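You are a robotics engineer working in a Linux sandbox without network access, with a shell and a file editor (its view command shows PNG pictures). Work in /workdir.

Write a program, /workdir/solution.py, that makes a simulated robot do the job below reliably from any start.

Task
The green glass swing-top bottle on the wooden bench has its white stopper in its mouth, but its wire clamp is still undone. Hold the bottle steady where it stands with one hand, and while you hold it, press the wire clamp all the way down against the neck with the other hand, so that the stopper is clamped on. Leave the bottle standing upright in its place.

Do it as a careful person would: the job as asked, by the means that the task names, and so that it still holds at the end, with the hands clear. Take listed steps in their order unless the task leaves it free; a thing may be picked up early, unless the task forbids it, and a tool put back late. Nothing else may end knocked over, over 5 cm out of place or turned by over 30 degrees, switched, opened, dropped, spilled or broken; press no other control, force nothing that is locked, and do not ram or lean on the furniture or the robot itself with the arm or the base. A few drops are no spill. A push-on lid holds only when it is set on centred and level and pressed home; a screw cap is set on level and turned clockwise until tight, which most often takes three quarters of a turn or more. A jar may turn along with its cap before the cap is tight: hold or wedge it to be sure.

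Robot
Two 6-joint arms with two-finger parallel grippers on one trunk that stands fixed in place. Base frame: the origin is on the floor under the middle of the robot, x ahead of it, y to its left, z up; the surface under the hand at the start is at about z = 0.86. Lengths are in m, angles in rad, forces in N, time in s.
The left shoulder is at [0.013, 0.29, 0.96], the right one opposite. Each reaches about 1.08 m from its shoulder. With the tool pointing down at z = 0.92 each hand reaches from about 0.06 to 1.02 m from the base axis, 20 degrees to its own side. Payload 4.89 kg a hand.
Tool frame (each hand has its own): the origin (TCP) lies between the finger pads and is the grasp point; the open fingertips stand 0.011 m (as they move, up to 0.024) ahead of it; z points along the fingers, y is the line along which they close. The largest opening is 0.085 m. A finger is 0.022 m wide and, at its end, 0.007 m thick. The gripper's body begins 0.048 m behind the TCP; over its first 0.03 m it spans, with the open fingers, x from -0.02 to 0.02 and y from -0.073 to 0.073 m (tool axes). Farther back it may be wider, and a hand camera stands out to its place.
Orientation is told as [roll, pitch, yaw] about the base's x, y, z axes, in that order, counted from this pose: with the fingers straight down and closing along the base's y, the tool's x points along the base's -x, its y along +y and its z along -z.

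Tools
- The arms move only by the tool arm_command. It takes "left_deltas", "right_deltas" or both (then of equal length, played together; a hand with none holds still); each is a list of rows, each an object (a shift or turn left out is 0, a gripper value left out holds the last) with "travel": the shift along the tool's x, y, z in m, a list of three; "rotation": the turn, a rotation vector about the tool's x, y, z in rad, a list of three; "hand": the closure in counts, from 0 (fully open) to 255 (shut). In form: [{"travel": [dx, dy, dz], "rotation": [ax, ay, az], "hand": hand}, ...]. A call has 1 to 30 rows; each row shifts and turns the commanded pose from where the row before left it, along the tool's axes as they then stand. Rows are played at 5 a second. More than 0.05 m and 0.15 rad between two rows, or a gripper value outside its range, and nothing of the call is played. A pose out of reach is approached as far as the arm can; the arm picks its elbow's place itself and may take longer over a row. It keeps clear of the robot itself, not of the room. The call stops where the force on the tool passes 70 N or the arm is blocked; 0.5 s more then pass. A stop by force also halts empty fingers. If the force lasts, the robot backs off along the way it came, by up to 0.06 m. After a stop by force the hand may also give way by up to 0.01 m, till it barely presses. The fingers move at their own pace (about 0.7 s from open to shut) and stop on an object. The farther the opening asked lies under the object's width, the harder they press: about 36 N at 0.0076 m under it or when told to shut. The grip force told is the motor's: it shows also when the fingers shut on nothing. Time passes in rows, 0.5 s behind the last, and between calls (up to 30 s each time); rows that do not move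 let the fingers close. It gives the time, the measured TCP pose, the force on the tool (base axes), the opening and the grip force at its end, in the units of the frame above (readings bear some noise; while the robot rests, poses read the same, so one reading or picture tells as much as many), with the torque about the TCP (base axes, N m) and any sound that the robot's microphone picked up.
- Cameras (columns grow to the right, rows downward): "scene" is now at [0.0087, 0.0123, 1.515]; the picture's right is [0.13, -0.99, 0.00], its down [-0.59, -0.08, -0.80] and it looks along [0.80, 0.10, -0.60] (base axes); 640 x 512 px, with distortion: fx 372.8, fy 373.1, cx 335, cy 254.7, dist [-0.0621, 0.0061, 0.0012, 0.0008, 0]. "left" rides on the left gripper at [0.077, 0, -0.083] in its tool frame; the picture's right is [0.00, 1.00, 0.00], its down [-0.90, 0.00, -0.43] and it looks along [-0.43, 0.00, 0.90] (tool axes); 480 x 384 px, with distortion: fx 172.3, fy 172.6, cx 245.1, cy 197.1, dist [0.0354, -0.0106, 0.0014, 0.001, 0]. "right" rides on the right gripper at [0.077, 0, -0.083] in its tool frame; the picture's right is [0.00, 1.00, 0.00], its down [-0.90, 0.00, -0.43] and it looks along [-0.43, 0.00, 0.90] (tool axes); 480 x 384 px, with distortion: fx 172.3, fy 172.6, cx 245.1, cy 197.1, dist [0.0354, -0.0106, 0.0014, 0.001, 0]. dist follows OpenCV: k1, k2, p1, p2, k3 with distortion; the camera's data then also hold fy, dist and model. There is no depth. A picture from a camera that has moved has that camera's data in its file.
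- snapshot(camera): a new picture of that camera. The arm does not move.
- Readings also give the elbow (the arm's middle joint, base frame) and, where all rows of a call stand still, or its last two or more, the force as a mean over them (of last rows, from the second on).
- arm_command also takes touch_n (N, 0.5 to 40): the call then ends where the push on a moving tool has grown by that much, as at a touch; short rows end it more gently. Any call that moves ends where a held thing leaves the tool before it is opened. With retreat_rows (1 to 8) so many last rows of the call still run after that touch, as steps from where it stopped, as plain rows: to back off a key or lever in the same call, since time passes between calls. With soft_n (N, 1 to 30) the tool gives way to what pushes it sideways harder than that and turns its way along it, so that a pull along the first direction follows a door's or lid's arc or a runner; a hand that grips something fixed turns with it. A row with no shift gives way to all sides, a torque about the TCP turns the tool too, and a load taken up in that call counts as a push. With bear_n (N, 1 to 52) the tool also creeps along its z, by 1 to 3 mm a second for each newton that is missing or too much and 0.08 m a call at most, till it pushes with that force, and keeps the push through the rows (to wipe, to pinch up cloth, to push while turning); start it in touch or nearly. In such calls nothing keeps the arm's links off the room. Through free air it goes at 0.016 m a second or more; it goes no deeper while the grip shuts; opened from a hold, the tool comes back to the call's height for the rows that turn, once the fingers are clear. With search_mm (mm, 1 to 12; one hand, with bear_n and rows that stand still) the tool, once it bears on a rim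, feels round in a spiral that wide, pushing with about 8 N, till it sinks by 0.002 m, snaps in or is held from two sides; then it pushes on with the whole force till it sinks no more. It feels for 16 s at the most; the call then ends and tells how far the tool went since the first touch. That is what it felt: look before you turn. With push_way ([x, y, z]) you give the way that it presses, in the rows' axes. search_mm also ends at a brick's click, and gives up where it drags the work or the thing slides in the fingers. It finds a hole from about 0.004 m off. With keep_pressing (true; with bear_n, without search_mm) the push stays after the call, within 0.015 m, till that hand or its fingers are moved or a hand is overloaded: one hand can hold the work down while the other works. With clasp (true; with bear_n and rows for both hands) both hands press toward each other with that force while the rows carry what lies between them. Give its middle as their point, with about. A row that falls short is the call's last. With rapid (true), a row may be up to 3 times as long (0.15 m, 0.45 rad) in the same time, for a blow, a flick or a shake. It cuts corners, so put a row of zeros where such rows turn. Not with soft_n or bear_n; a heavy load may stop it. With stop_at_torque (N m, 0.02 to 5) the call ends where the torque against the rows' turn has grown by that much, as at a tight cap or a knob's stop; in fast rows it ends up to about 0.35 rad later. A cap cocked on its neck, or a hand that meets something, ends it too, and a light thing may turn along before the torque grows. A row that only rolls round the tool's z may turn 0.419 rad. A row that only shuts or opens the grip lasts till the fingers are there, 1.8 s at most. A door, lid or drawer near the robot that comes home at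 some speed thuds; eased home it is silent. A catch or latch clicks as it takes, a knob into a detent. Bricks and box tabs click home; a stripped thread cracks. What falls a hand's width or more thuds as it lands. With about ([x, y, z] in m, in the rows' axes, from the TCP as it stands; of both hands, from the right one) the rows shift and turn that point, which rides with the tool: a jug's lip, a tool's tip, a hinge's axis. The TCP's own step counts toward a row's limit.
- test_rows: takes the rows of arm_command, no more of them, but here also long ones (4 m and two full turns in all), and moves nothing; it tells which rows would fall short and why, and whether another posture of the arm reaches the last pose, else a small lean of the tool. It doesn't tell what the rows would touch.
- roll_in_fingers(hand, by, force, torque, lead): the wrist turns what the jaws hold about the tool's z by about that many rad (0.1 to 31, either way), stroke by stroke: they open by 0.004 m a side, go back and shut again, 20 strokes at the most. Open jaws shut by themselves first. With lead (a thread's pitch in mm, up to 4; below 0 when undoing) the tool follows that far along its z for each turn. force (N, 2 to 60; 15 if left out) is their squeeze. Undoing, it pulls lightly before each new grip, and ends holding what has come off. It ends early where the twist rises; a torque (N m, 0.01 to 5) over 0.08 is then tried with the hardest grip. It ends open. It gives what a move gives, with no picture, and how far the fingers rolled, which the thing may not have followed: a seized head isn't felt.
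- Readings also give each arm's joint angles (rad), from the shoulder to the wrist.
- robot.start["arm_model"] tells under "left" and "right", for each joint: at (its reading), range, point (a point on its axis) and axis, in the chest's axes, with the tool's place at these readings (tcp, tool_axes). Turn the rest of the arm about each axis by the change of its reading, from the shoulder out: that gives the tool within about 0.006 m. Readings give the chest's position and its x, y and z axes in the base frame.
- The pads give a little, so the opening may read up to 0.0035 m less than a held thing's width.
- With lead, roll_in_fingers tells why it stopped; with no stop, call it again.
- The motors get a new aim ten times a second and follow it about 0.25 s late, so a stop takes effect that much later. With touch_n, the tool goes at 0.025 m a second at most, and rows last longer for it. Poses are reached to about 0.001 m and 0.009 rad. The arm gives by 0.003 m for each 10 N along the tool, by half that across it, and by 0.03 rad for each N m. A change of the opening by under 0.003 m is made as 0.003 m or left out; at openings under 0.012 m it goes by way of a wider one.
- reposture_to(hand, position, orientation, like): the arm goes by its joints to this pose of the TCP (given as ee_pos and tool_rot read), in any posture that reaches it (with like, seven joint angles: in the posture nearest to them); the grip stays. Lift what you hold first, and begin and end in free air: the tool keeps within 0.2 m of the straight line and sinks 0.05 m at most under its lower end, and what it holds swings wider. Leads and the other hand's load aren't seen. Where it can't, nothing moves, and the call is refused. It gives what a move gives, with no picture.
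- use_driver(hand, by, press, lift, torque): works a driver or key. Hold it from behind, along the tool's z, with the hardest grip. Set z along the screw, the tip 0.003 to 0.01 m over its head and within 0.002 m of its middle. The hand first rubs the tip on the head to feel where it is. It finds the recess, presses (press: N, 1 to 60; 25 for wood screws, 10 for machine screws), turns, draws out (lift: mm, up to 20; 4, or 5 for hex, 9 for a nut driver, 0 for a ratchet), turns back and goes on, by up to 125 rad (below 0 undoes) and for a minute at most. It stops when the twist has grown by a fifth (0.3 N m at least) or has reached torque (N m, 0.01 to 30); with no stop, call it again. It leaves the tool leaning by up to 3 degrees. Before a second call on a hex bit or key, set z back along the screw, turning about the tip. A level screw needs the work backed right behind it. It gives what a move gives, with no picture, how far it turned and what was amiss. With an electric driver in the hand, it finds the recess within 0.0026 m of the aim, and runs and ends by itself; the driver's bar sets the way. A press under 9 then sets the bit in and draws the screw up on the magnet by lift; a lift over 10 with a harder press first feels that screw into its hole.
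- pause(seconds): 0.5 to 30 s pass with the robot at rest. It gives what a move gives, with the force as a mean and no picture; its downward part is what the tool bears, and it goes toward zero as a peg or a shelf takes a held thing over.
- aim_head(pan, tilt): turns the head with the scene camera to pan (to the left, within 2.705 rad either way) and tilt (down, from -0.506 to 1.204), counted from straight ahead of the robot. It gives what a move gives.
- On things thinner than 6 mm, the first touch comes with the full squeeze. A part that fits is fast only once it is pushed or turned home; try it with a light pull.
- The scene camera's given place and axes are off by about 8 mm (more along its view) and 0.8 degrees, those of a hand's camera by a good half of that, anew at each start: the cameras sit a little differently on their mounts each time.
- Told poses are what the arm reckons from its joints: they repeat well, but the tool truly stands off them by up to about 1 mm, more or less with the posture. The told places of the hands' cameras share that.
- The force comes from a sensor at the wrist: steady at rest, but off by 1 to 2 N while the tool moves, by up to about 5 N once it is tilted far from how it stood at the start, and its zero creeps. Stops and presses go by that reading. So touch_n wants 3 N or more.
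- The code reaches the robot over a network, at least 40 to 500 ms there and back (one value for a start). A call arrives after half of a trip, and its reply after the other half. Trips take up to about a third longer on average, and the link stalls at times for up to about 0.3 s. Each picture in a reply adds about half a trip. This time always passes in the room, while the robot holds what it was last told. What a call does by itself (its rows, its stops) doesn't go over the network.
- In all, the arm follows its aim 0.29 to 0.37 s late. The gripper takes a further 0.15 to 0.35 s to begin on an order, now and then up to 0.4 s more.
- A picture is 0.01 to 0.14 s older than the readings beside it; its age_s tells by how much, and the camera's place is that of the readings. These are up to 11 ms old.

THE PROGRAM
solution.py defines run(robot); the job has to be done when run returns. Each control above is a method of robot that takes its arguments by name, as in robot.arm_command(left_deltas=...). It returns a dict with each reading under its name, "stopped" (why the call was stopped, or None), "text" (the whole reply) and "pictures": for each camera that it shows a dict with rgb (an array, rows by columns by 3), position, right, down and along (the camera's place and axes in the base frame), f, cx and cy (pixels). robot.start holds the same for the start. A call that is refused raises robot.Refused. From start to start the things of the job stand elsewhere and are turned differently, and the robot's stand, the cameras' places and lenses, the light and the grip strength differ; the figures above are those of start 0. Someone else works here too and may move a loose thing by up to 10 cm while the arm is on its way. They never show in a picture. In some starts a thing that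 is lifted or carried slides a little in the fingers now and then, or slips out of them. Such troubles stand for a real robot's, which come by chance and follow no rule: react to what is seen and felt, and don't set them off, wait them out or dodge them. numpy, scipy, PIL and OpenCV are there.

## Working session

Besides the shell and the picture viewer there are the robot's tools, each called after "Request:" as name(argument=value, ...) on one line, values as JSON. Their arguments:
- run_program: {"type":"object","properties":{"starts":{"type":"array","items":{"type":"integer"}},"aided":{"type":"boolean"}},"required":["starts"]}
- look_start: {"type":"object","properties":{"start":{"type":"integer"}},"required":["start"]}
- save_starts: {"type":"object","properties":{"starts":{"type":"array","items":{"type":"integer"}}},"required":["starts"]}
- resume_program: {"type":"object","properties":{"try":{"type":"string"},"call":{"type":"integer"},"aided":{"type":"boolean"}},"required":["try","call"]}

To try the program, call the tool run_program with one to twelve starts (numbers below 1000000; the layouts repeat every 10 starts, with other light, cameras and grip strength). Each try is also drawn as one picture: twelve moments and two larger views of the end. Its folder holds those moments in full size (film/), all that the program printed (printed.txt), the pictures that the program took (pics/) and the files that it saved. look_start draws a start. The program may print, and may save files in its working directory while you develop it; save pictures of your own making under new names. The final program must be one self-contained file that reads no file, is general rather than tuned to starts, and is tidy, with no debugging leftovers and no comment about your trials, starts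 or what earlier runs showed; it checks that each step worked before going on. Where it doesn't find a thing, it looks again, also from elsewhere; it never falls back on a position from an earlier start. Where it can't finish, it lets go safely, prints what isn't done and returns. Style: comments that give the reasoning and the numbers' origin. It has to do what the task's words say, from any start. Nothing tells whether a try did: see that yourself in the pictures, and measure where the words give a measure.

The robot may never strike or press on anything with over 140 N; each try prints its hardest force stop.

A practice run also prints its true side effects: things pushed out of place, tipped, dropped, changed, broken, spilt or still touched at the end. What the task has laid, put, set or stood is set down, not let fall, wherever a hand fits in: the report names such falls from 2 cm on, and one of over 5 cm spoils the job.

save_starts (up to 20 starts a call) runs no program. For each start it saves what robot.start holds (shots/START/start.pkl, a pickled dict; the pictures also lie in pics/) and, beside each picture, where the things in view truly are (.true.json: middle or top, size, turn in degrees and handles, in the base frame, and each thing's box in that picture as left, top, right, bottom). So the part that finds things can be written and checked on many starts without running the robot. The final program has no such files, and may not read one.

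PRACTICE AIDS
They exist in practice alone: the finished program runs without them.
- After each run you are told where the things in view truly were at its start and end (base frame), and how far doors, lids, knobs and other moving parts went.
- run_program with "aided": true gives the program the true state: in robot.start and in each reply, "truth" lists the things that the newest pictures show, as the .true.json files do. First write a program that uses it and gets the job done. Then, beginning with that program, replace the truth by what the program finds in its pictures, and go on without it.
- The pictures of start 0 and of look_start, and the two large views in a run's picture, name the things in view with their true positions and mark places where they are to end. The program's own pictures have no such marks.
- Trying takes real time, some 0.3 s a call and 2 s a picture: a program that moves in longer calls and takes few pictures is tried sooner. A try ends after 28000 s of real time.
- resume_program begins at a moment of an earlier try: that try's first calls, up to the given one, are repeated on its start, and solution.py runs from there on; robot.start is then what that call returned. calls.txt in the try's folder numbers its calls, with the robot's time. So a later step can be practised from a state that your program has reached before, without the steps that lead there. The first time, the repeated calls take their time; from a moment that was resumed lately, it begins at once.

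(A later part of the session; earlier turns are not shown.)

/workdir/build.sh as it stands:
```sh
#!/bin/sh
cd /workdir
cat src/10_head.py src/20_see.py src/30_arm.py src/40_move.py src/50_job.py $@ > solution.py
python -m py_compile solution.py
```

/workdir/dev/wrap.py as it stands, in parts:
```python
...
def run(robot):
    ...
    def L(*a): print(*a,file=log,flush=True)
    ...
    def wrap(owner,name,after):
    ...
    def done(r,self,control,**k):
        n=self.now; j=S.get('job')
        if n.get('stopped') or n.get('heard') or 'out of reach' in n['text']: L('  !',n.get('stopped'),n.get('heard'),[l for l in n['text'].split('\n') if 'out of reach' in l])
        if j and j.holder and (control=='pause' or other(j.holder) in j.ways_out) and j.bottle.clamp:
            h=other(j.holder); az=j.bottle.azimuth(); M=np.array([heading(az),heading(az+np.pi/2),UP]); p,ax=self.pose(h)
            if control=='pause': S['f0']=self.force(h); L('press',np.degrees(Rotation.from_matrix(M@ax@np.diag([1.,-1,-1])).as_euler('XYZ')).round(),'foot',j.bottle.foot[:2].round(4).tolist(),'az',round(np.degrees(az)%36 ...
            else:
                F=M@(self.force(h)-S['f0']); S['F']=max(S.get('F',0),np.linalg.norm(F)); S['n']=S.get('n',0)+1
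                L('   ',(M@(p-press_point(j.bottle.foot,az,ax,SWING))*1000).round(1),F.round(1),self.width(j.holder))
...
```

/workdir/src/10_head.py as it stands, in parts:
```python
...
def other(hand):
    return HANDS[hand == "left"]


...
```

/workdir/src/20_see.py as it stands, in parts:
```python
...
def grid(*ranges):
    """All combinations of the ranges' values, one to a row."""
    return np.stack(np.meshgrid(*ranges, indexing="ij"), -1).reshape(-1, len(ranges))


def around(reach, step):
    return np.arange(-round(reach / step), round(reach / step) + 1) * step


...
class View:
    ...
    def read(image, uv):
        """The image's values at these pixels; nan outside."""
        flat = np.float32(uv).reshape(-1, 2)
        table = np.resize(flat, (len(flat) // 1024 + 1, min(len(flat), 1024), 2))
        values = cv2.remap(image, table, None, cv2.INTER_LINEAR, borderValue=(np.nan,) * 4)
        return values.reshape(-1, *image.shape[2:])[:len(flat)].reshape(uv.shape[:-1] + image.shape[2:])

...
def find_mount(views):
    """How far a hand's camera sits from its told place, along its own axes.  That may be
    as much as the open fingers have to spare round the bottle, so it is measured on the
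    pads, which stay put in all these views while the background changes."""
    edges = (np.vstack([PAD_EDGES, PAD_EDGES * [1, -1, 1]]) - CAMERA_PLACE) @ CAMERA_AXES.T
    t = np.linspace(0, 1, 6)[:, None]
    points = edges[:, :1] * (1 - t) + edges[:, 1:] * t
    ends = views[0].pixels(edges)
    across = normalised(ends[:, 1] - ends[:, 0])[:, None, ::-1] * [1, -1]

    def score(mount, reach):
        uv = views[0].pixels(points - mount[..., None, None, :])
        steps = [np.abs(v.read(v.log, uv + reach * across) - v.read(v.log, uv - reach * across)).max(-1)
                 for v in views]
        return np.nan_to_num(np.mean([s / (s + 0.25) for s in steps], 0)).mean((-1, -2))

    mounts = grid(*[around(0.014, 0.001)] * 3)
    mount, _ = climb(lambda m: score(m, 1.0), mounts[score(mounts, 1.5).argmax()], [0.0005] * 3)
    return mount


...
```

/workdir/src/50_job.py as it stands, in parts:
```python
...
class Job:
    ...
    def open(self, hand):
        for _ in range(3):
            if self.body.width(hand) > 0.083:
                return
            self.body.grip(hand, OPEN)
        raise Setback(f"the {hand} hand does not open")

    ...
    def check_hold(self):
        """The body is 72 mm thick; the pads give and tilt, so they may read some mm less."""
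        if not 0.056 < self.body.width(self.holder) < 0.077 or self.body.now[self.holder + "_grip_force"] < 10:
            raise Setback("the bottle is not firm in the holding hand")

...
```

Request:
run_program(starts=[22,23,25,26,27,28])

```text
start 22: the program crashed; ended at 50 s after 25 calls; force stops 0; side effects: swing bottle1 is still touched; picture: runs/009_start22/film.png
truly, at the start (base frame, m): swing-top bottle middle [0.517, 0.034, 0.99], turned 145.0 degrees; bottle wire bail middle [0.503, 0.014, 1.107], turned to 80.0 degrees (shut 0.0, open 80.0); bottle stopper middle [0.517, 0.034, 1.128], turned to 0.0 degrees (shut 0.0, open 115.0); bottle capper lever middle [0.717, -0.3, 1.315], turned to 0.0 degrees (shut 0.0, open 73.0); crown cap middle [0.426, -0.16, 0.863], turned 169.0 degrees; crown cap middle [0.408, -0.115, 0.863], turned 117.0 degrees; crown cap middle [0.434, -0.07, 0.863], turned 140.0 degrees
truly, at the end (base frame, m): swing-top bottle middle [0.52, 0.034, 0.99], turned 147.0 degrees; bottle wire bail middle [0.508, 0.017, 1.072], turned to 4.0 degrees (shut 0.0, open 80.0); bottle stopper middle [0.52, 0.034, 1.128], turned to 0.0 degrees (shut 0.0, open 115.0); crown cap middle [0.434, -0.07, 0.863], turned 140.0 degrees; tomato mill crank middle [0.638, 0.196, 0.962], turned to 0.0 degrees (shut 0.0, open 360.0); crown cap middle [0.408, -0.115, 0.863], turned 117.0 degrees; crown cap middle [0.426, -0.16, 0.863], turned 169.0 degrees; first bench drawer middle [0.527, 0.265, 0.73], slid to 0.0 (shut 0.0, open 0.328); open tomato bottle middle [0.898, -0.05, 0.972], turned 90.0 degrees; second bench drawer middle [0.527, -0.305, 0.73], slid to 0.0 (shut 0.0, open 0.328); open tomato bottle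 middle [0.918, -0.135, 0.972], turned 90.0 degrees; bottle capper lever middle [0.717, -0.3, 1.315], turned to 0.0 degrees (shut 0.0, open 73.0)
truly, parts that move: bottle wire bail turns from 0 (shut) to 80 (open) degrees: 80 at the start, 4 to 80 on the way, 4 at the end; bottle stopper turns from 0 (shut) to 115 (open) degrees: 0 at the start, 0 to 0 on the way, 0 at the end; bottle capper lever turns from 0 (shut) to 73 (open) degrees: 0 at the start, 0 to 0 on the way, 0 at the end; tomato mill crank turns from 0 (shut) to 360 (open) degrees: 0 at the start, 0 to 0 on the way, 0 at the end; first bench drawer slides from 0 (shut) to 328 (open) mm: 0 at the start, 0 to 0 on the way, 0 at the end; second bench drawer slides from 0 (shut) to 328 (open) mm: 0 at the start, 0 to 0 on the way, 0 at the end
F 0 steps None
Traceback (most recent call last):
  File "solution.py", line 974, in run
    try: _run(robot)
         ~~~~^^^^^^^
  File "solution.py", line 921, in run
    job.clamp_down()
    ~~~~~~~~~~~~~~^^
  File "solution.py", line 895, in clamp_down
    self.latched = self.press(hand, outward)
                   ~~~~~~~~~~^^^^^^^^^^^^^^^
  File "solution.py", line 862, in press
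    body.follow(hand, [(press_point(foot, azimuth, axes, 0.0, back), axes) for back in (0.02, 0.01)]
    ~~~~~~~~~~~^^^^^^^^^^^^^^^^^^^^^^^^^^^^^^^^^^^^^^^^^^^^^^^^^^^^^^^^^^^^^^^^^^^^^^^^^^^^^^^^^^^^^
  File "solution.py", line 573, in follow
    self.do("arm_command", **{hand + "_deltas": rows}, **guards)
    ~~~~~~~^^^^^^^^^^^^^^^^^^^^^^^^^^^^^^^^^^^^^^^^^^^^^^^^^^^^^
  File "solution.py", line 946, in g
    r=f(*a,**k); after(r,*a,**k); return r
                 ~~~~~^^^^^^^^^^
  File "solution.py", line 971, in done
    F=M@(self.force(h)-S['f0']); S['F']=max(S.get('F',0),np.linalg.norm(F)); S['n']=S.get('n',0)+1
                       ~^^^^^^
KeyError: 'f0'

start 23: the program crashed; ended at 52 s after 25 calls; force stops 0; side effects: swing bottle1 is still touched; picture: runs/009_start23/film.png
truly, at the start (base frame, m): swing-top bottle middle [0.682, -0.01, 0.99], turned 50.0 degrees; bottle wire bail middle [0.663, 0.006, 1.107], turned to 80.0 degrees (shut 0.0, open 80.0); tomato mill crank middle [0.588, 0.146, 0.962], turned to 0.0 degrees (shut 0.0, open 360.0); bottle stopper middle [0.682, -0.01, 1.128], turned to 0.0 degrees (shut 0.0, open 115.0); bottle capper lever middle [0.666, -0.35, 1.315], turned to 0.0 degrees (shut 0.0, open 73.0); crown cap middle [0.44, -0.08, 0.863], turned 140.0 degrees; crown cap middle [0.414, -0.125, 0.863], turned 117.0 degrees; crown cap middle [0.432, -0.17, 0.863], turned 169.0 degrees
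truly, at the end (base frame, m): swing-top bottle middle [0.682, -0.01, 0.99], turned 50.0 degrees; bottle wire bail middle [0.666, 0.003, 1.072], turned to 3.8 degrees (shut 0.0, open 80.0); bottle stopper middle [0.682, -0.01, 1.128], turned to 0.1 degrees (shut 0.0, open 115.0); tomato mill crank middle [0.588, 0.146, 0.962], turned to 0.0 degrees (shut 0.0, open 360.0); open tomato bottle middle [0.848, -0.1, 0.972], turned 90.0 degrees; open tomato bottle middle [0.868, -0.185, 0.972], turned 90.0 degrees; crown cap middle [0.44, -0.08, 0.863], turned 140.0 degrees; ripe tomato middle [0.875, 0.204, 0.89], turned 32.0 degrees; crown cap middle [0.414, -0.125, 0.863], turned 117.0 degrees; crown cap middle [0.432, -0.17, 0.863], turned 169.0 degrees; ripe tomato middle [0.942, 0.203, 0.89], turned 4.0 degrees; ripe tomato middle [0.876, 0.267, 0.89], turned 35.0 degrees; ripe tomato middle [0.94, 0.267, 0.89], turned -153.0 degrees; first bench drawer middle [0.477, 0.215, 0.73], slid to 0.0 (shut 0.0, open 0.328); tomato tray middle [0.908, 0.3, 0.89], turned 90.0 degrees; ripe tomato middle [0.875, 0.332, 0.89], turned -52.0 degrees
truly, parts that move: bottle wire bail turns from 0 (shut) to 80 (open) degrees: 80 at the start, 3.8 to 80 on the way, 3.8 at the end; tomato mill crank turns from 0 (shut) to 360 (open) degrees: 0 at the start, 0 to 0 on the way, 0 at the end; bottle stopper turns from 0 (shut) to 115 (open) degrees: 0 at the start, 0 to 0.1 on the way, 0.1 at the end; bottle capper lever turns from 0 (shut) to 73 (open) degrees: 0 at the start, 0 to 0 on the way, 0 at the end; radio tuning knob turns from 0 (shut) to 270 (open) degrees: 0 at the start, 0 to 0 on the way, 0 at the end; radio volume knob turns from 0 (shut) to 270 (open) degrees: 0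 at the start, 0 to 0 on the way, 0 at the end; second bench drawer slides from 0 (shut) to 328 (open) mm: 0 at the start, 0 to 0 on the way, 0 at the end; first bench drawer slides from 0 (shut) to 328 (open) mm: 0 at the start, 0 to 0 on the way, 0 at the end
F 0 steps None
Traceback (most recent call last):
  File "solution.py", line 974, in run
    try: _run(robot)
         ~~~~^^^^^^^
  File "solution.py", line 921, in run
    job.clamp_down()
    ~~~~~~~~~~~~~~^^
  File "solution.py", line 895, in clamp_down
    self.latched = self.press(hand, outward)
                   ~~~~~~~~~~^^^^^^^^^^^^^^^
  File "solution.py", line 862, in press
    body.follow(hand, [(press_point(foot, azimuth, axes, 0.0, back), axes) for back in (0.02, 0.01)]
    ~~~~~~~~~~~^^^^^^^^^^^^^^^^^^^^^^^^^^^^^^^^^^^^^^^^^^^^^^^^^^^^^^^^^^^^^^^^^^^^^^^^^^^^^^^^^^^^^
  File "solution.py", line 573, in follow
    self.do("arm_command", **{hand + "_deltas": rows}, **guards)
    ~~~~~~~^^^^^^^^^^^^^^^^^^^^^^^^^^^^^^^^^^^^^^^^^^^^^^^^^^^^^
  File "solution.py", line 946, in g
    r=f(*a,**k); after(r,*a,**k); return r
                 ~~~~~^^^^^^^^^^
  File "solution.py", line 971, in done
    F=M@(self.force(h)-S['f0']); S['F']=max(S.get('F',0),np.linalg.norm(F)); S['n']=S.get('n',0)+1
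                       ~^^^^^^
KeyError: 'f0'

start 25: the program crashed; ended at 50 s after 25 calls; force stops 0; side effects: swing bottle1 is still touched; picture: runs/009_start25/film.png
truly, at the start (base frame, m): swing-top bottle middle [0.703, 0.101, 0.99], turned 64.0 degrees; bottle wire bail middle [0.681, 0.112, 1.107], turned to 80.0 degrees (shut 0.0, open 80.0); bottle capper lever middle [0.666, -0.25, 1.315], turned to 0.0 degrees (shut 0.0, open 73.0); bottle stopper middle [0.703, 0.101, 1.128], turned to 0.0 degrees (shut 0.0, open 115.0); crown cap middle [0.56, -0.065, 0.863], turned 117.0 degrees; crown cap middle [0.578, -0.11, 0.863], turned 169.0 degrees; crown cap middle [0.586, -0.02, 0.863], turned 140.0 degrees
truly, at the end (base frame, m): swing-top bottle middle [0.703, 0.101, 0.99], turned 64.0 degrees; bottle wire bail middle [0.684, 0.11, 1.072], turned to 4.0 degrees (shut 0.0, open 80.0); bottle stopper middle [0.703, 0.101, 1.128], turned to 0.0 degrees (shut 0.0, open 115.0); open tomato bottle middle [0.848, 0.0, 0.972], turned 90.0 degrees; tomato mill crank middle [0.588, 0.246, 0.962], turned to 0.0 degrees (shut 0.0, open 360.0); crown cap middle [0.586, -0.02, 0.863], turned 140.0 degrees; crown cap middle [0.56, -0.065, 0.863], turned 117.0 degrees; open tomato bottle middle [0.868, -0.085, 0.972], turned 90.0 degrees; crown cap middle [0.578, -0.11, 0.863], turned 169.0 degrees; ripe tomato middle [0.875, 0.304, 0.89], turned 32.0 degrees; ripe tomato middle [0.942, 0.303, 0.89], turned 4.0 degrees; ripe tomato middle [0.876, 0.367, 0.89], turned 35.0 degrees; ripe tomato middle [0.94, 0.367, 0.89], turned -153.0 degrees; tomato tray middle [0.908, 0.4, 0.89], turned 90.0 degrees; ripe tomato middle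 [0.875, 0.432, 0.89], turned -52.0 degrees; first bench drawer middle [0.477, 0.315, 0.73], slid to 0.0 (shut 0.0, open 0.328)
truly, parts that move: bottle wire bail turns from 0 (shut) to 80 (open) degrees: 80 at the start, 4 to 80 on the way, 4 at the end; bottle capper lever turns from 0 (shut) to 73 (open) degrees: 0 at the start, 0 to 0 on the way, 0 at the end; bottle stopper turns from 0 (shut) to 115 (open) degrees: 0 at the start, 0 to 0 on the way, 0 at the end; radio tuning knob turns from 0 (shut) to 270 (open) degrees: 0 at the start, 0 to 0 on the way, 0 at the end; radio volume knob turns from 0 (shut) to 270 (open) degrees: 0 at the start, 0 to 0 on the way, 0 at the end; tomato mill crank turns from 0 (shut) to 360 (open) degrees: 0 at the start, 0 to 0 on the way, 0 at the end; second bench drawer slides from 0 (shut) to 328 (open) mm: 0 at the start, 0 to 0 on the way, 0 at the end; first bench drawer slides from 0 (shut) to 328 (open) mm: 0 at the start, 0 to 0 on the way, 0 at the end
F 0 steps None
Traceback (most recent call last):
  File "solution.py", line 974, in run
    try: _run(robot)
         ~~~~^^^^^^^
  File "solution.py", line 921, in run
    job.clamp_down()
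    ~~~~~~~~~~~~~~^^
  File "solution.py", line 895, in clamp_down
    self.latched = self.press(hand, outward)
                   ~~~~~~~~~~^^^^^^^^^^^^^^^
  File "solution.py", line 862, in press
    body.follow(hand, [(press_point(foot, azimuth, axes, 0.0, back), axes) for back in (0.02, 0.01)]
    ~~~~~~~~~~~^^^^^^^^^^^^^^^^^^^^^^^^^^^^^^^^^^^^^^^^^^^^^^^^^^^^^^^^^^^^^^^^^^^^^^^^^^^^^^^^^^^^^
  File "solution.py", line 573, in follow
    self.do("arm_command", **{hand + "_deltas": rows}, **guards)
    ~~~~~~~^^^^^^^^^^^^^^^^^^^^^^^^^^^^^^^^^^^^^^^^^^^^^^^^^^^^^
  File "solution.py", line 946, in g
    r=f(*a,**k); after(r,*a,**k); return r
                 ~~~~~^^^^^^^^^^
  File "solution.py", line 971, in done
    F=M@(self.force(h)-S['f0']); S['F']=max(S.get('F',0),np.linalg.norm(F)); S['n']=S.get('n',0)+1
                       ~^^^^^^
KeyError: 'f0'

start 26: the program crashed; ended at 50 s after 25 calls; force stops 0; side effects: swing bottle1 is still touched; picture: runs/009_start26/film.png
truly, at the start (base frame, m): swing-top bottle middle [0.529, 0.125, 0.99], turned 149.0 degrees; bottle wire bail middle [0.516, 0.104, 1.107], turned to 80.0 degrees (shut 0.0, open 80.0); bottle stopper middle [0.529, 0.125, 1.128], turned to 0.0 degrees (shut 0.0, open 115.0); bottle capper lever middle [0.666, -0.3, 1.315], turned to 0.0 degrees (shut 0.0, open 73.0); tomato mill crank middle [0.588, 0.196, 0.962], turned to 0.0 degrees (shut 0.0, open 360.0)
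truly, at the end (base frame, m): swing-top bottle middle [0.529, 0.125, 0.99], turned 149.0 degrees; bottle stopper middle [0.529, 0.125, 1.128], turned to 0.1 degrees (shut 0.0, open 115.0); tomato mill crank middle [0.588, 0.196, 0.962], turned to 0.0 degrees (shut 0.0, open 360.0); crown cap middle [0.573, -0.07, 0.863], turned 140.0 degrees; crown cap middle [0.547, -0.115, 0.863], turned 117.0 degrees; first bench drawer middle [0.477, 0.265, 0.73], slid to 0.0 (shut 0.0, open 0.328); crown cap middle [0.565, -0.16, 0.863], turned 169.0 degrees; open tomato bottle middle [0.848, -0.05, 0.972], turned 90.0 degrees; ripe tomato middle [0.875, 0.254, 0.89], turned 32.0 degrees; ripe tomato middle [0.876, 0.317, 0.89], turned 35.0 degrees; open tomato bottle middle [0.868, -0.135, 0.972], turned 90.0 degrees; ripe tomato middle [0.875, 0.382, 0.89], turned -52.0 degrees; ripe tomato middle [0.942, 0.253, 0.89], turned 4.0 degrees
truly, parts that move: bottle wire bail turns from 0 (shut) to 80 (open) degrees: 80 at the start, 4.1 to 80 on the way, 4.1 at the end; bottle stopper turns from 0 (shut) to 115 (open) degrees: 0 at the start, 0 to 0.1 on the way, 0.1 at the end; bottle capper lever turns from 0 (shut) to 73 (open) degrees: 0 at the start, 0 to 0 on the way, 0 at the end; tomato mill crank turns from 0 (shut) to 360 (open) degrees: 0 at the start, 0 to 0 on the way, 0 at the end; radio tuning knob turns from 0 (shut) to 270 (open) degrees: 0 at the start, 0 to 0 on the way, 0 at the end; radio volume knob turns from 0 (shut) to 270 (open) degrees: 0 at the start, 0 to 0 on the way, 0 at the end; first bench drawer slides from 0 (shut) to 328 (open) mm: 0 at the start, 0 to 0 on the way, 0 at the end
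F 0 steps None
Traceback (most recent call last):
  File "solution.py", line 974, in run
    try: _run(robot)
         ~~~~^^^^^^^
  File "solution.py", line 921, in run
    job.clamp_down()
    ~~~~~~~~~~~~~~^^
  File "solution.py", line 895, in clamp_down
    self.latched = self.press(hand, outward)
                   ~~~~~~~~~~^^^^^^^^^^^^^^^
  File "solution.py", line 862, in press
    body.follow(hand, [(press_point(foot, azimuth, axes, 0.0, back), axes) for back in (0.02, 0.01)]
    ~~~~~~~~~~~^^^^^^^^^^^^^^^^^^^^^^^^^^^^^^^^^^^^^^^^^^^^^^^^^^^^^^^^^^^^^^^^^^^^^^^^^^^^^^^^^^^^^
  File "solution.py", line 573, in follow
    self.do("arm_command", **{hand + "_deltas": rows}, **guards)
    ~~~~~~~^^^^^^^^^^^^^^^^^^^^^^^^^^^^^^^^^^^^^^^^^^^^^^^^^^^^^
  File "solution.py", line 946, in g
    r=f(*a,**k); after(r,*a,**k); return r
                 ~~~~~^^^^^^^^^^
  File "solution.py", line 971, in done
    F=M@(self.force(h)-S['f0']); S['F']=max(S.get('F',0),np.linalg.norm(F)); S['n']=S.get('n',0)+1
                       ~^^^^^^
KeyError: 'f0'

start 27: the program crashed; ended at 58 s after 25 calls; force stops 0; side effects: swing bottle1 is still touched; picture: runs/009_start27/film.png
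truly, at the start (base frame, m): swing-top bottle middle [0.756, 0.104, 0.99], turned 126.0 degrees; tomato mill crank middle [0.638, 0.196, 0.962], turned to 0.0 degrees (shut 0.0, open 360.0); bottle stopper middle [0.756, 0.104, 1.128], turned to 0.0 degrees (shut 0.0, open 115.0); bottle capper lever middle [0.716, -0.3, 1.315], turned to 0.0 degrees (shut 0.0, open 73.0); crown cap middle [0.395, -0.115, 0.863], turned 117.0 degrees; crown cap middle [0.421, -0.07, 0.863], turned 140.0 degrees; crown cap middle [0.413, -0.16, 0.863], turned 169.0 degrees
truly, at the end (base frame, m): swing-top bottle middle [0.758, 0.104, 0.99], turned 129.0 degrees; bottle wire bail middle [0.741, 0.091, 1.072], turned to 4.0 degrees (shut 0.0, open 80.0); bottle stopper middle [0.757, 0.104, 1.128], turned to 0.0 degrees (shut 0.0, open 115.0); tomato mill crank middle [0.638, 0.196, 0.962], turned to 0.0 degrees (shut 0.0, open 360.0); open tomato bottle middle [0.898, -0.05, 0.972], turned 90.0 degrees; ripe tomato middle [0.925, 0.254, 0.89], turned 32.0 degrees; open tomato bottle middle [0.918, -0.135, 0.972], turned 90.0 degrees; ripe tomato middle [0.926, 0.317, 0.89], turned 35.0 degrees; ripe tomato middle [0.992, 0.253, 0.89], turned 4.0 degrees; ripe tomato middle [0.99, 0.317, 0.89], turned -153.0 degrees; tomato tray middle [0.958, 0.35, 0.89], turned 90.0 degrees; ripe tomato middle [0.925, 0.382, 0.89], turned -52.0 degrees; first bench drawer middle [0.527, 0.265, 0.73], slid to 0.0 (shut 0.0, open 0.328); ripe tomato middle [0.991, 0.382, 0.89], turned -123.0 degrees; crown cap middle [0.421, -0.07, 0.863], turned 140.0 degrees; ripe tomato middle [0.925, 0.447, 0.89], turned -114.0 degrees
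truly, parts that move: tomato mill crank turns from 0 (shut) to 360 (open) degrees: 0 at the start, 0 to 0 on the way, 0 at the end; bottle stopper turns from 0 (shut) to 115 (open) degrees: 0 at the start, 0 to 0 on the way, 0 at the end; bottle capper lever turns from 0 (shut) to 73 (open) degrees: 0 at the start, 0 to 0 on the way, 0 at the end; radio tuning knob turns from 0 (shut) to 270 (open) degrees: 0 at the start, 0 to 0 on the way, 0 at the end; radio volume knob turns from 0 (shut) to 270 (open) degrees: 0 at the start, 0 to 0 on the way, 0 at the end; bottle wire bail turns from 0 (shut) to 80 (open) degrees: 80 at the start, 4 to 80 on the way, 4 at the end; second bench drawer slides from 0 (shut) to 328 (open) mm: 0 at the start, 0 to 0 on the way, 0 at the end; first bench drawer slides from 0 (shut) to 328 (open) mm: 0 at the start, 0 to 0 on the way, 0 at the end
F 0 steps None
Traceback (most recent call last):
  File "solution.py", line 974, in run
    try: _run(robot)
         ~~~~^^^^^^^
  File "solution.py", line 921, in run
    job.clamp_down()
    ~~~~~~~~~~~~~~^^
  File "solution.py", line 895, in clamp_down
    self.latched = self.press(hand, outward)
                   ~~~~~~~~~~^^^^^^^^^^^^^^^
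  File "solution.py", line 862, in press
    body.follow(hand, [(press_point(foot, azimuth, axes, 0.0, back), axes) for back in (0.02, 0.01)]
    ~~~~~~~~~~~^^^^^^^^^^^^^^^^^^^^^^^^^^^^^^^^^^^^^^^^^^^^^^^^^^^^^^^^^^^^^^^^^^^^^^^^^^^^^^^^^^^^^
  File "solution.py", line 573, in follow
    self.do("arm_command", **{hand + "_deltas": rows}, **guards)
    ~~~~~~~^^^^^^^^^^^^^^^^^^^^^^^^^^^^^^^^^^^^^^^^^^^^^^^^^^^^^
  File "solution.py", line 946, in g
    r=f(*a,**k); after(r,*a,**k); return r
                 ~~~~~^^^^^^^^^^
  File "solution.py", line 971, in done
    F=M@(self.force(h)-S['f0']); S['F']=max(S.get('F',0),np.linalg.norm(F)); S['n']=S.get('n',0)+1
                       ~^^^^^^
KeyError: 'f0'

start 28: the program crashed; ended at 61 s after 25 calls; force stops 0; side effects: swing bottle1 is still touched; picture: runs/009_start28/film.png
truly, at the start (base frame, m): swing-top bottle middle [0.479, -0.062, 0.99], turned -175.0 degrees; bottle wire bail middle [0.481, -0.087, 1.107], turned to 80.0 degrees (shut 0.0, open 80.0); bottle capper lever middle [0.617, -0.35, 1.315], turned to 0.0 degrees (shut 0.0, open 73.0); bottle stopper middle [0.479, -0.062, 1.128], turned to 0.0 degrees (shut 0.0, open 115.0); tomato mill crank middle [0.538, 0.146, 0.962], turned to 0.0 degrees (shut 0.0, open 360.0); crown cap middle [0.39, -0.075, 0.863], turned 140.0 degrees; crown cap middle [0.382, -0.165, 0.863], turned 169.0 degrees; crown cap middle [0.364, -0.12, 0.863], turned 117.0 degrees; open tomato bottle middle [0.818, -0.185, 0.972], turned 90.0 degrees
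truly, at the end (base frame, m): swing-top bottle middle [0.479, -0.063, 0.99], turned -175.0 degrees; bottle wire bail middle [0.48, -0.084, 1.072], turned to 4.0 degrees (shut 0.0, open 80.0); bottle stopper middle [0.479, -0.063, 1.128], turned to 0.1 degrees (shut 0.0, open 115.0); crown cap middle [0.39, -0.075, 0.863], turned 140.0 degrees; crown cap middle [0.364, -0.12, 0.863], turned 117.0 degrees; crown cap middle [0.382, -0.165, 0.863], turned 169.0 degrees; tomato mill crank middle [0.538, 0.146, 0.962], turned to 0.0 degrees (shut 0.0, open 360.0); open tomato bottle middle [0.798, -0.1, 0.972], turned 90.0 degrees; bottle capper lever middle [0.617, -0.35, 1.315], turned to 0.0 degrees (shut 0.0, open 73.0); open tomato bottle middle [0.818, -0.185, 0.972], turned 90.0 degrees; first bench drawer middle [0.427, 0.215, 0.73], slid to 0.0 (shut 0.0, open 0.328); second bench drawer middle [0.427, -0.355, 0.73], slid to 0.0 (shut 0.0, open 0.328); ripe tomato middle [0.825, 0.204, 0.89], turned 32.0 degrees
truly, parts that move: bottle wire bail turns from 0 (shut) to 80 (open) degrees: 80 at the start, 4 to 80 on the way, 4 at the end; bottle capper lever turns from 0 (shut) to 73 (open) degrees: 0 at the start, 0 to 0 on the way, 0 at the end; bottle stopper turns from 0 (shut) to 115 (open) degrees: 0 at the start, 0 to 0.1 on the way, 0.1 at the end; tomato mill crank turns from 0 (shut) to 360 (open) degrees: 0 at the start, 0 to 0 on the way, 0 at the end; first bench drawer slides from 0 (shut) to 328 (open) mm: 0 at the start, 0 to 0 on the way, 0 at the end; second bench drawer slides from 0 (shut) to 328 (open) mm: 0 at the start, 0 to 0 on the way, 0 at the end
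F 0 steps None
Traceback (most recent call last):
  File "solution.py", line 974, in run
    try: _run(robot)
         ~~~~^^^^^^^
  File "solution.py", line 921, in run
    job.clamp_down()
    ~~~~~~~~~~~~~~^^
  File "solution.py", line 895, in clamp_down
    self.latched = self.press(hand, outward)
                   ~~~~~~~~~~^^^^^^^^^^^^^^^
  File "solution.py", line 862, in press
    body.follow(hand, [(press_point(foot, azimuth, axes, 0.0, back), axes) for back in (0.02, 0.01)]
    ~~~~~~~~~~~^^^^^^^^^^^^^^^^^^^^^^^^^^^^^^^^^^^^^^^^^^^^^^^^^^^^^^^^^^^^^^^^^^^^^^^^^^^^^^^^^^^^^
  File "solution.py", line 573, in follow
    self.do("arm_command", **{hand + "_deltas": rows}, **guards)
    ~~~~~~~^^^^^^^^^^^^^^^^^^^^^^^^^^^^^^^^^^^^^^^^^^^^^^^^^^^^^
  File "solution.py", line 946, in g
    r=f(*a,**k); after(r,*a,**k); return r
                 ~~~~~^^^^^^^^^^
  File "solution.py", line 971, in done
    F=M@(self.force(h)-S['f0']); S['F']=max(S.get('F',0),np.linalg.norm(F)); S['n']=S.get('n',0)+1
                       ~^^^^^^
KeyError: 'f0'
```

```bash
cd /workdir; python - <<'E'
p='/workdir/dev/wrap.py'; s=open(p).read()
s=s.replace("            r=f(*a,**k); after(r,*a,**k); return r\n","""            r=f(*a,**k)
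            try: after(r,*a,**k)
            except Exception as e: L('logger',repr(e))
            return r
""")
s=s.replace("other(j.holder) in j.ways_out and","(control=='pause' or other(j.holder) in j.ways_out) and")
open(p,'w').write(s)
E
./build.sh dev/wrap.py; for s in 22 27; do echo == $s; grep -v 'mill\|capper' runs/009_start$s/log.txt | cut -c1-170; done
```

```text
== 22
mount [ 3.596 -1.37  13.026]
mount [-1.012 -2.847 -1.682]
find bottle_from_afar [0.506 0.027] 0.56
find bottle_from_above [0.518 0.036] 0.48
note [0.5185, 0.0358] az 232.2 this 231.0 [0.58] 0.21 mean 0.58 0.21 steep 20.0 side 312
find bottle_from_above [0.52  0.036] 0.56
note [0.5193, 0.0357] az 232.0 this 231.0 [0.44] 0.18 mean 0.51 0.18 steep 15.0 side 243
hold left [107.5   0.   70. ]
find glass_score [0.52  0.032] 0.58
find glass_score [0.518 0.034] 0.63
find glass_score [0.518 0.033] 0.56
held 0.0709 31.6 [0.5183, 0.0354]
find bottle_from_above [0.521 0.035] 0.61
note [0.5185, 0.0351] az 232.0 this 231.0 [0.43] 0.18 mean 0.48 0.17 steep 16.0 side 10
== 27
mount [ 0.161 -7.877 -5.339]
mount [-0.373 -3.31  -9.367]
find bottle_from_afar [0.772 0.117] 0.36
find bottle_from_above [0.757 0.102] 0.54
note [0.757, 0.1016] az 214.7 this 216.0 [0.44] 0.23 mean 0.44 0.23 steep 33.0 side 317
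find bottle_from_above [0.756 0.104] 0.58
note [0.7565, 0.1025] az 215.2 this 216.0 [0.59] 0.17 mean 0.51 0.17 steep 18.0 side 53
hold right [-110.    0.   70.]
find glass_score [0.76  0.104] 0.62
find glass_score [0.759 0.103] 0.63
find glass_score [0.758 0.103] 0.63
held 0.0623 36.4 [0.7579, 0.102]
find bottle_from_above [0.755 0.103] 0.53
note [0.7578, 0.1022] az 218.3 this 222.0 [0.61] 0.26 mean 0.46 0.16 steep 26.0 side 338
```

Request:
run_program(starts=[32])

```text
start 32: the program ran to its end; ended at 79 s after 41 calls; force stops 0; side effects: none; picture: runs/010_start32/film.png
truly, at the start (base frame, m): swing-top bottle middle [0.517, 0.034, 0.99], turned 145.0 degrees; bottle wire bail middle [0.503, 0.014, 1.107], turned to 80.0 degrees (shut 0.0, open 80.0); bottle stopper middle [0.517, 0.034, 1.128], turned to 0.0 degrees (shut 0.0, open 115.0); bottle capper lever middle [0.716, -0.3, 1.315], turned to 0.0 degrees (shut 0.0, open 73.0); crown cap middle [0.426, -0.16, 0.863], turned 169.0 degrees; crown cap middle [0.408, -0.115, 0.863], turned 117.0 degrees
truly, at the end (base frame, m): swing-top bottle middle [0.517, 0.034, 0.99], turned 146.0 degrees; bottle wire bail middle [0.506, 0.018, 1.07], turned to -0.0 degrees (shut 0.0, open 80.0); bottle capper lever middle [0.716, -0.3, 1.315], turned to 0.0 degrees (shut 0.0, open 73.0); bottle stopper middle [0.517, 0.034, 1.128], turned to 0.0 degrees (shut 0.0, open 115.0)
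truly, parts that move: bottle wire bail turns from 0 (shut) to 80 (open) degrees: 80 at the start, 0 to 80 on the way, -0 at the end; bottle stopper turns from 0 (shut) to 115 (open) degrees: 0 at the start, 0 to 0 on the way, 0 at the end; bottle capper lever turns from 0 (shut) to 73 (open) degrees: 0 at the start, 0 to 0 on the way, 0 at the end; tomato mill crank turns from 0 (shut) to 360 (open) degrees: 0 at the start, 0 to 0 on the way, 0 at the end; first bench drawer slides from 0 (shut) to 328 (open) mm: 0 at the start, 0 to 0 on the way, 0 at the end; second bench drawer slides from 0 (shut) to 328 (open) mm: 0 at the start, 0 to 0 on the way, 0 at the end
Done: the clamp is home and the bottle stands in its place.
F 17 steps 8
```

```bash
cd /workdir; python - <<'E'
p='src/20_see.py'; s=open(p).read()
s=s.replace("""    mounts = grid(*[around(0.014, 0.001)] * 3)
""","""    mounts = grid(around(0.014, 0.001), around(0.014, 0.001), around(0.024, 0.0015))  # more along its view
""")
open(p,'w').write(s)
p='src/50_job.py'; s=open(p).read()
s=s.replace('''"""The body is 72 mm thick; the pads give and tilt, so they may read some mm less."""
        if not 0.056 <''','''"""The body is 72 mm thick; as the pads give and tilt, it reads up to 1 cm less."""
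        if not 0.05 <''')
open(p,'w').write(s)
E
./build.sh dev/wrap.py; tail -8 runs/010_start32/log.txt
```

```text
    [ 2.6 -0.4  1. ] [ 4.1 -1.1 12.5] 0.0722
  ! None click []
    [ 1.8 -0.2  0.2] [ 4.3 -1.  16.2] 0.0722
    [23.4 -0.4 90.4] [-0.3 -0.4 -0.4] 0.0722
    [25.1  0.  97.3] [-0.3 -0.1 -0.4] 0.0722
find bottle_from_above [0.513 0.033] 0.57
note [0.5165, 0.0347] az 233.8 this 231.0 [0.2  0.19 0.17 0.21 0.34] 0.34 mean 0.42 0.19 steep 23.0 side 305
find bottle_from_afar [0.519 0.031] 0.6
```

Request:
run_program(starts=[33,35,36,37,38,30])

```text
start 33: the program ran to its end; ended at 82 s after 42 calls; force stops 0; side effects: none; picture: runs/011_start33/film.png
truly, at the start (base frame, m): swing-top bottle middle [0.682, -0.01, 0.99], turned 50.0 degrees; bottle wire bail middle [0.663, 0.006, 1.107], turned to 80.0 degrees (shut 0.0, open 80.0); bottle capper lever middle [0.666, -0.35, 1.315], turned to 0.0 degrees (shut 0.0, open 73.0); bottle stopper middle [0.682, -0.01, 1.128], turned to 0.0 degrees (shut 0.0, open 115.0); tomato mill crank middle [0.588, 0.146, 0.962], turned to 0.0 degrees (shut 0.0, open 360.0)
truly, at the end (base frame, m): swing-top bottle middle [0.683, -0.01, 0.99], turned 50.0 degrees; bottle wire bail middle [0.668, 0.003, 1.07], turned to -0.0 degrees (shut 0.0, open 80.0); bottle capper lever middle [0.666, -0.35, 1.315], turned to 0.0 degrees (shut 0.0, open 73.0)
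truly, parts that move: bottle wire bail turns from 0 (shut) to 80 (open) degrees: 80 at the start, -0 to 80 on the way, -0 at the end; bottle capper lever turns from 0 (shut) to 73 (open) degrees: 0 at the start, 0 to 0 on the way, 0 at the end; bottle stopper turns from 0 (shut) to 115 (open) degrees: 0 at the start, 0 to 0.1 on the way, 0.1 at the end; tomato mill crank turns from 0 (shut) to 360 (open) degrees: 0 at the start, 0 to 0 on the way, 0 at the end; radio tuning knob turns from 0 (shut) to 270 (open) degrees: 0 at the start, 0 to 0 on the way, 0 at the end; radio volume knob turns from 0 (shut) to 270 (open) degrees: 0 at the start, 0 to 0 on the way, 0 at the end; second bench drawer slides from 0 (shut) to 328 (open) mm: 0 at the start, 0 to 0 on the way, 0 at the end; first bench drawer slides from 0 (shut) to 328 (open) mm: 0 at the start, 0 to 0 on the way, 0 at the end
Done: the clamp is home and the bottle stands in its place.
F 18 steps 9

start 35: the program ran to its end; ended at 95 s after 42 calls; force stops 0; side effects: none; picture: runs/011_start35/film.png
truly, at the start (base frame, m): swing-top bottle middle [0.703, 0.101, 0.99], turned 64.0 degrees; bottle capper lever middle [0.667, -0.25, 1.315], turned to 0.0 degrees (shut 0.0, open 73.0); bottle stopper middle [0.703, 0.101, 1.128], turned to 0.0 degrees (shut 0.0, open 115.0); crown cap middle [0.578, -0.11, 0.863], turned 169.0 degrees; crown cap middle [0.56, -0.065, 0.863], turned 117.0 degrees; crown cap middle [0.586, -0.02, 0.863], turned 140.0 degrees; tomato mill crank middle [0.588, 0.246, 0.962], turned to 0.0 degrees (shut 0.0, open 360.0)
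truly, at the end (base frame, m): swing-top bottle middle [0.703, 0.102, 0.99], turned 63.0 degrees; bottle wire bail middle [0.685, 0.11, 1.07], turned to -0.0 degrees (shut 0.0, open 80.0); bottle capper lever middle [0.667, -0.25, 1.315], turned to 0.0 degrees (shut 0.0, open 73.0)
truly, parts that move: bottle capper lever turns from 0 (shut) to 73 (open) degrees: 0 at the start, 0 to 0 on the way, 0 at the end; bottle stopper turns from 0 (shut) to 115 (open) degrees: 0 at the start, 0 to 0.1 on the way, 0 at the end; tomato mill crank turns from 0 (shut) to 360 (open) degrees: 0 at the start, 0 to 0 on the way, 0 at the end; radio tuning knob turns from 0 (shut) to 270 (open) degrees: 0 at the start, 0 to 0 on the way, 0 at the end; radio volume knob turns from 0 (shut) to 270 (open) degrees: 0 at the start, 0 to 0 on the way, 0 at the end; bottle wire bail turns from 0 (shut) to 80 (open) degrees: 80 at the start, -0 to 80 on the way, -0 at the end; second bench drawer slides from 0 (shut) to 328 (open) mm: 0 at the start, 0 to 0 on the way, 0 at the end; first bench drawer slides from 0 (shut) to 328 (open) mm: 0 at the start, 0 to 0 on the way, 0 at the end
Done: the clamp is home and the bottle stands in its place.
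F 17 steps 9

start 36: the program ran to its end; ended at 89 s after 42 calls; force stops 0; side effects: none; picture: runs/011_start36/film.png
truly, at the start (base frame, m): swing-top bottle middle [0.529, 0.125, 0.99], turned 149.0 degrees; bottle wire bail middle [0.516, 0.104, 1.107], turned to 80.0 degrees (shut 0.0, open 80.0); bottle stopper middle [0.529, 0.125, 1.128], turned to 0.0 degrees (shut 0.0, open 115.0); tomato mill crank middle [0.588, 0.196, 0.962], turned to 0.0 degrees (shut 0.0, open 360.0); bottle capper lever middle [0.667, -0.3, 1.315], turned to 0.0 degrees (shut 0.0, open 73.0); crown cap middle [0.547, -0.115, 0.863], turned 117.0 degrees; crown cap middle [0.573, -0.07, 0.863], turned 140.0 degrees; crown cap middle [0.565, -0.16, 0.863], turned 169.0 degrees
truly, at the end (base frame, m): swing-top bottle middle [0.529, 0.124, 0.99], turned 148.0 degrees; bottle wire bail middle [0.519, 0.107, 1.07], turned to -0.0 degrees (shut 0.0, open 80.0); bottle stopper middle [0.529, 0.124, 1.128], turned to 0.1 degrees (shut 0.0, open 115.0); bottle capper lever middle [0.667, -0.3, 1.315], turned to 0.0 degrees (shut 0.0, open 73.0)
truly, parts that move: bottle wire bail turns from 0 (shut) to 80 (open) degrees: 80 at the start, -0 to 80 on the way, -0 at the end; bottle stopper turns from 0 (shut) to 115 (open) degrees: 0 at the start, 0 to 0.1 on the way, 0.1 at the end; tomato mill crank turns from 0 (shut) to 360 (open) degrees: 0 at the start, 0 to 0 on the way, 0 at the end; bottle capper lever turns from 0 (shut) to 73 (open) degrees: 0 at the start, 0 to 0 on the way, 0 at the end; radio tuning knob turns from 0 (shut) to 270 (open) degrees: 0 at the start, 0 to 0 on the way, 0 at the end; radio volume knob turns from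 0 (shut) to 270 (open) degrees: 0 at the start, 0 to 0 on the way, 0 at the end; first bench drawer slides from 0 (shut) to 328 (open) mm: 0 at the start, 0 to 0 on the way, 0 at the end
Done: the clamp is home and the bottle stands in its place.
F 16 steps 9

start 37: the program ran to its end; ended at 87 s after 43 calls; force stops 0; side effects: none; picture: runs/011_start37/film.png
truly, at the start (base frame, m): swing-top bottle middle [0.756, 0.104, 0.99], turned 126.0 degrees; bottle wire bail middle [0.736, 0.09, 1.107], turned to 80.0 degrees (shut 0.0, open 80.0); bottle capper lever middle [0.716, -0.3, 1.315], turned to 0.0 degrees (shut 0.0, open 73.0); crown cap middle [0.395, -0.115, 0.863], turned 117.0 degrees; crown cap middle [0.421, -0.07, 0.863], turned 140.0 degrees; crown cap middle [0.413, -0.16, 0.863], turned 169.0 degrees
truly, at the end (base frame, m): swing-top bottle middle [0.755, 0.106, 0.99], turned 130.0 degrees; bottle wire bail middle [0.74, 0.093, 1.07], turned to -0.0 degrees (shut 0.0, open 80.0); bottle capper lever middle [0.716, -0.3, 1.315], turned to 0.0 degrees (shut 0.0, open 73.0)
truly, parts that move: bottle wire bail turns from 0 (shut) to 80 (open) degrees: 80 at the start, -0 to 80 on the way, -0 at the end; bottle capper lever turns from 0 (shut) to 73 (open) degrees: 0 at the start, 0 to 0 on the way, 0 at the end; bottle stopper turns from 0 (shut) to 115 (open) degrees: 0 at the start, 0 to 0.1 on the way, 0.1 at the end; radio tuning knob turns from 0 (shut) to 270 (open) degrees: 0 at the start, 0 to 0 on the way, 0 at the end; tomato mill crank turns from 0 (shut) to 360 (open) degrees: 0 at the start, 0 to 0 on the way, 0 at the end; radio volume knob turns from 0 (shut) to 270 (open) degrees: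 0 at the start, 0 to 0 on the way, 0 at the end; second bench drawer slides from 0 (shut) to 328 (open) mm: 0 at the start, 0 to 0 on the way, 0 at the end; first bench drawer slides from 0 (shut) to 328 (open) mm: 0 at the start, 0 to 0 on the way, 0 at the end
Done: the clamp is home and the bottle stands in its place.
F 22 steps 10

start 38: the program ran to its end; ended at 76 s after 41 calls; force stops 0; side effects: none; picture: runs/011_start38/film.png
truly, at the start (base frame, m): swing-top bottle middle [0.479, -0.062, 0.99], turned -175.0 degrees; bottle wire bail middle [0.481, -0.087, 1.107], turned to 80.0 degrees (shut 0.0, open 80.0); bottle stopper middle [0.479, -0.062, 1.128], turned to 0.0 degrees (shut 0.0, open 115.0); bottle capper lever middle [0.617, -0.35, 1.315], turned to 0.0 degrees (shut 0.0, open 73.0); tomato mill crank middle [0.538, 0.146, 0.962], turned to 0.0 degrees (shut 0.0, open 360.0); crown cap middle [0.382, -0.165, 0.863], turned 169.0 degrees; crown cap middle [0.364, -0.12, 0.863], turned 117.0 degrees; crown cap middle [0.39, -0.075, 0.863], turned 140.0 degrees
truly, at the end (base frame, m): swing-top bottle middle [0.478, -0.063, 0.99], turned -179.0 degrees; bottle wire bail middle [0.479, -0.082, 1.07], turned to -0.0 degrees (shut 0.0, open 80.0); bottle capper lever middle [0.617, -0.35, 1.315], turned to 0.0 degrees (shut 0.0, open 73.0); bottle stopper middle [0.478, -0.063, 1.128], turned to 0.1 degrees (shut 0.0, open 115.0)
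truly, parts that move: bottle wire bail turns from 0 (shut) to 80 (open) degrees: 80 at the start, -0 to 80 on the way, -0 at the end; bottle stopper turns from 0 (shut) to 115 (open) degrees: 0 at the start, 0 to 0.1 on the way, 0.1 at the end; bottle capper lever turns from 0 (shut) to 73 (open) degrees: 0 at the start, 0 to 0 on the way, 0 at the end; tomato mill crank turns from 0 (shut) to 360 (open) degrees: 0 at the start, 0 to 0 on the way, 0 at the end; first bench drawer slides from 0 (shut) to 328 (open) mm: 0 at the start, 0 to 0 on the way, 0 at the end; second bench drawer slides from 0 (shut) to 328 (open) mm: 0 at the start, 0 to 0 on the way, 0 at the end
Done: the clamp is home and the bottle stands in its place.
F 17 steps 8

start 30: the program ran to its end; ended at 94 s after 40 calls; force stops 0; side effects: none; picture: runs/011_start30/film.png
truly, at the start (base frame, m): swing-top bottle middle [0.663, -0.019, 0.99], turned -156.0 degrees; bottle wire bail middle [0.673, -0.041, 1.107], turned to 80.0 degrees (shut 0.0, open 80.0); bottle capper lever middle [0.667, -0.3, 1.315], turned to 0.0 degrees (shut 0.0, open 73.0); bottle stopper middle [0.663, -0.019, 1.128], turned to 0.0 degrees (shut 0.0, open 115.0); tomato mill crank middle [0.588, 0.196, 0.962], turned to 0.0 degrees (shut 0.0, open 360.0); crown cap middle [0.342, -0.16, 0.863], turned 169.0 degrees; crown cap middle [0.324, -0.115, 0.863], turned 117.0 degrees; crown cap middle [0.35, -0.07, 0.863], turned 140.0 degrees
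truly, at the end (base frame, m): swing-top bottle middle [0.663, -0.018, 0.99], turned -156.0 degrees; bottle wire bail middle [0.671, -0.036, 1.07], turned to -0.0 degrees (shut 0.0, open 80.0); bottle capper lever middle [0.667, -0.3, 1.315], turned to 0.0 degrees (shut 0.0, open 73.0)
truly, parts that move: bottle wire bail turns from 0 (shut) to 80 (open) degrees: 80 at the start, -0 to 80 on the way, -0 at the end; bottle capper lever turns from 0 (shut) to 73 (open) degrees: 0 at the start, 0 to 0 on the way, 0 at the end; bottle stopper turns from 0 (shut) to 115 (open) degrees: 0 at the start, 0 to 0.1 on the way, 0.1 at the end; tomato mill crank turns from 0 (shut) to 360 (open) degrees: 0 at the start, 0 to 0 on the way, 0 at the end; radio tuning knob turns from 0 (shut) to 270 (open) degrees: 0 at the start, 0 to 0 on the way, 0 at the end; radio volume knob turns from 0 (shut) to 270 (open) degrees: 0 at the start, 0 to 0 on the way, 0 at the end; second bench drawer slides from 0 (shut) to 328 (open) mm: 0 at the start, 0 to 0 on the way, 0 at the end; first bench drawer slides from 0 (shut) to 328 (open) mm: 0 at the start, 0 to 0 on the way, 0 at the end
Done: the clamp is home and the bottle stands in its place.
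F 13 steps 7
```

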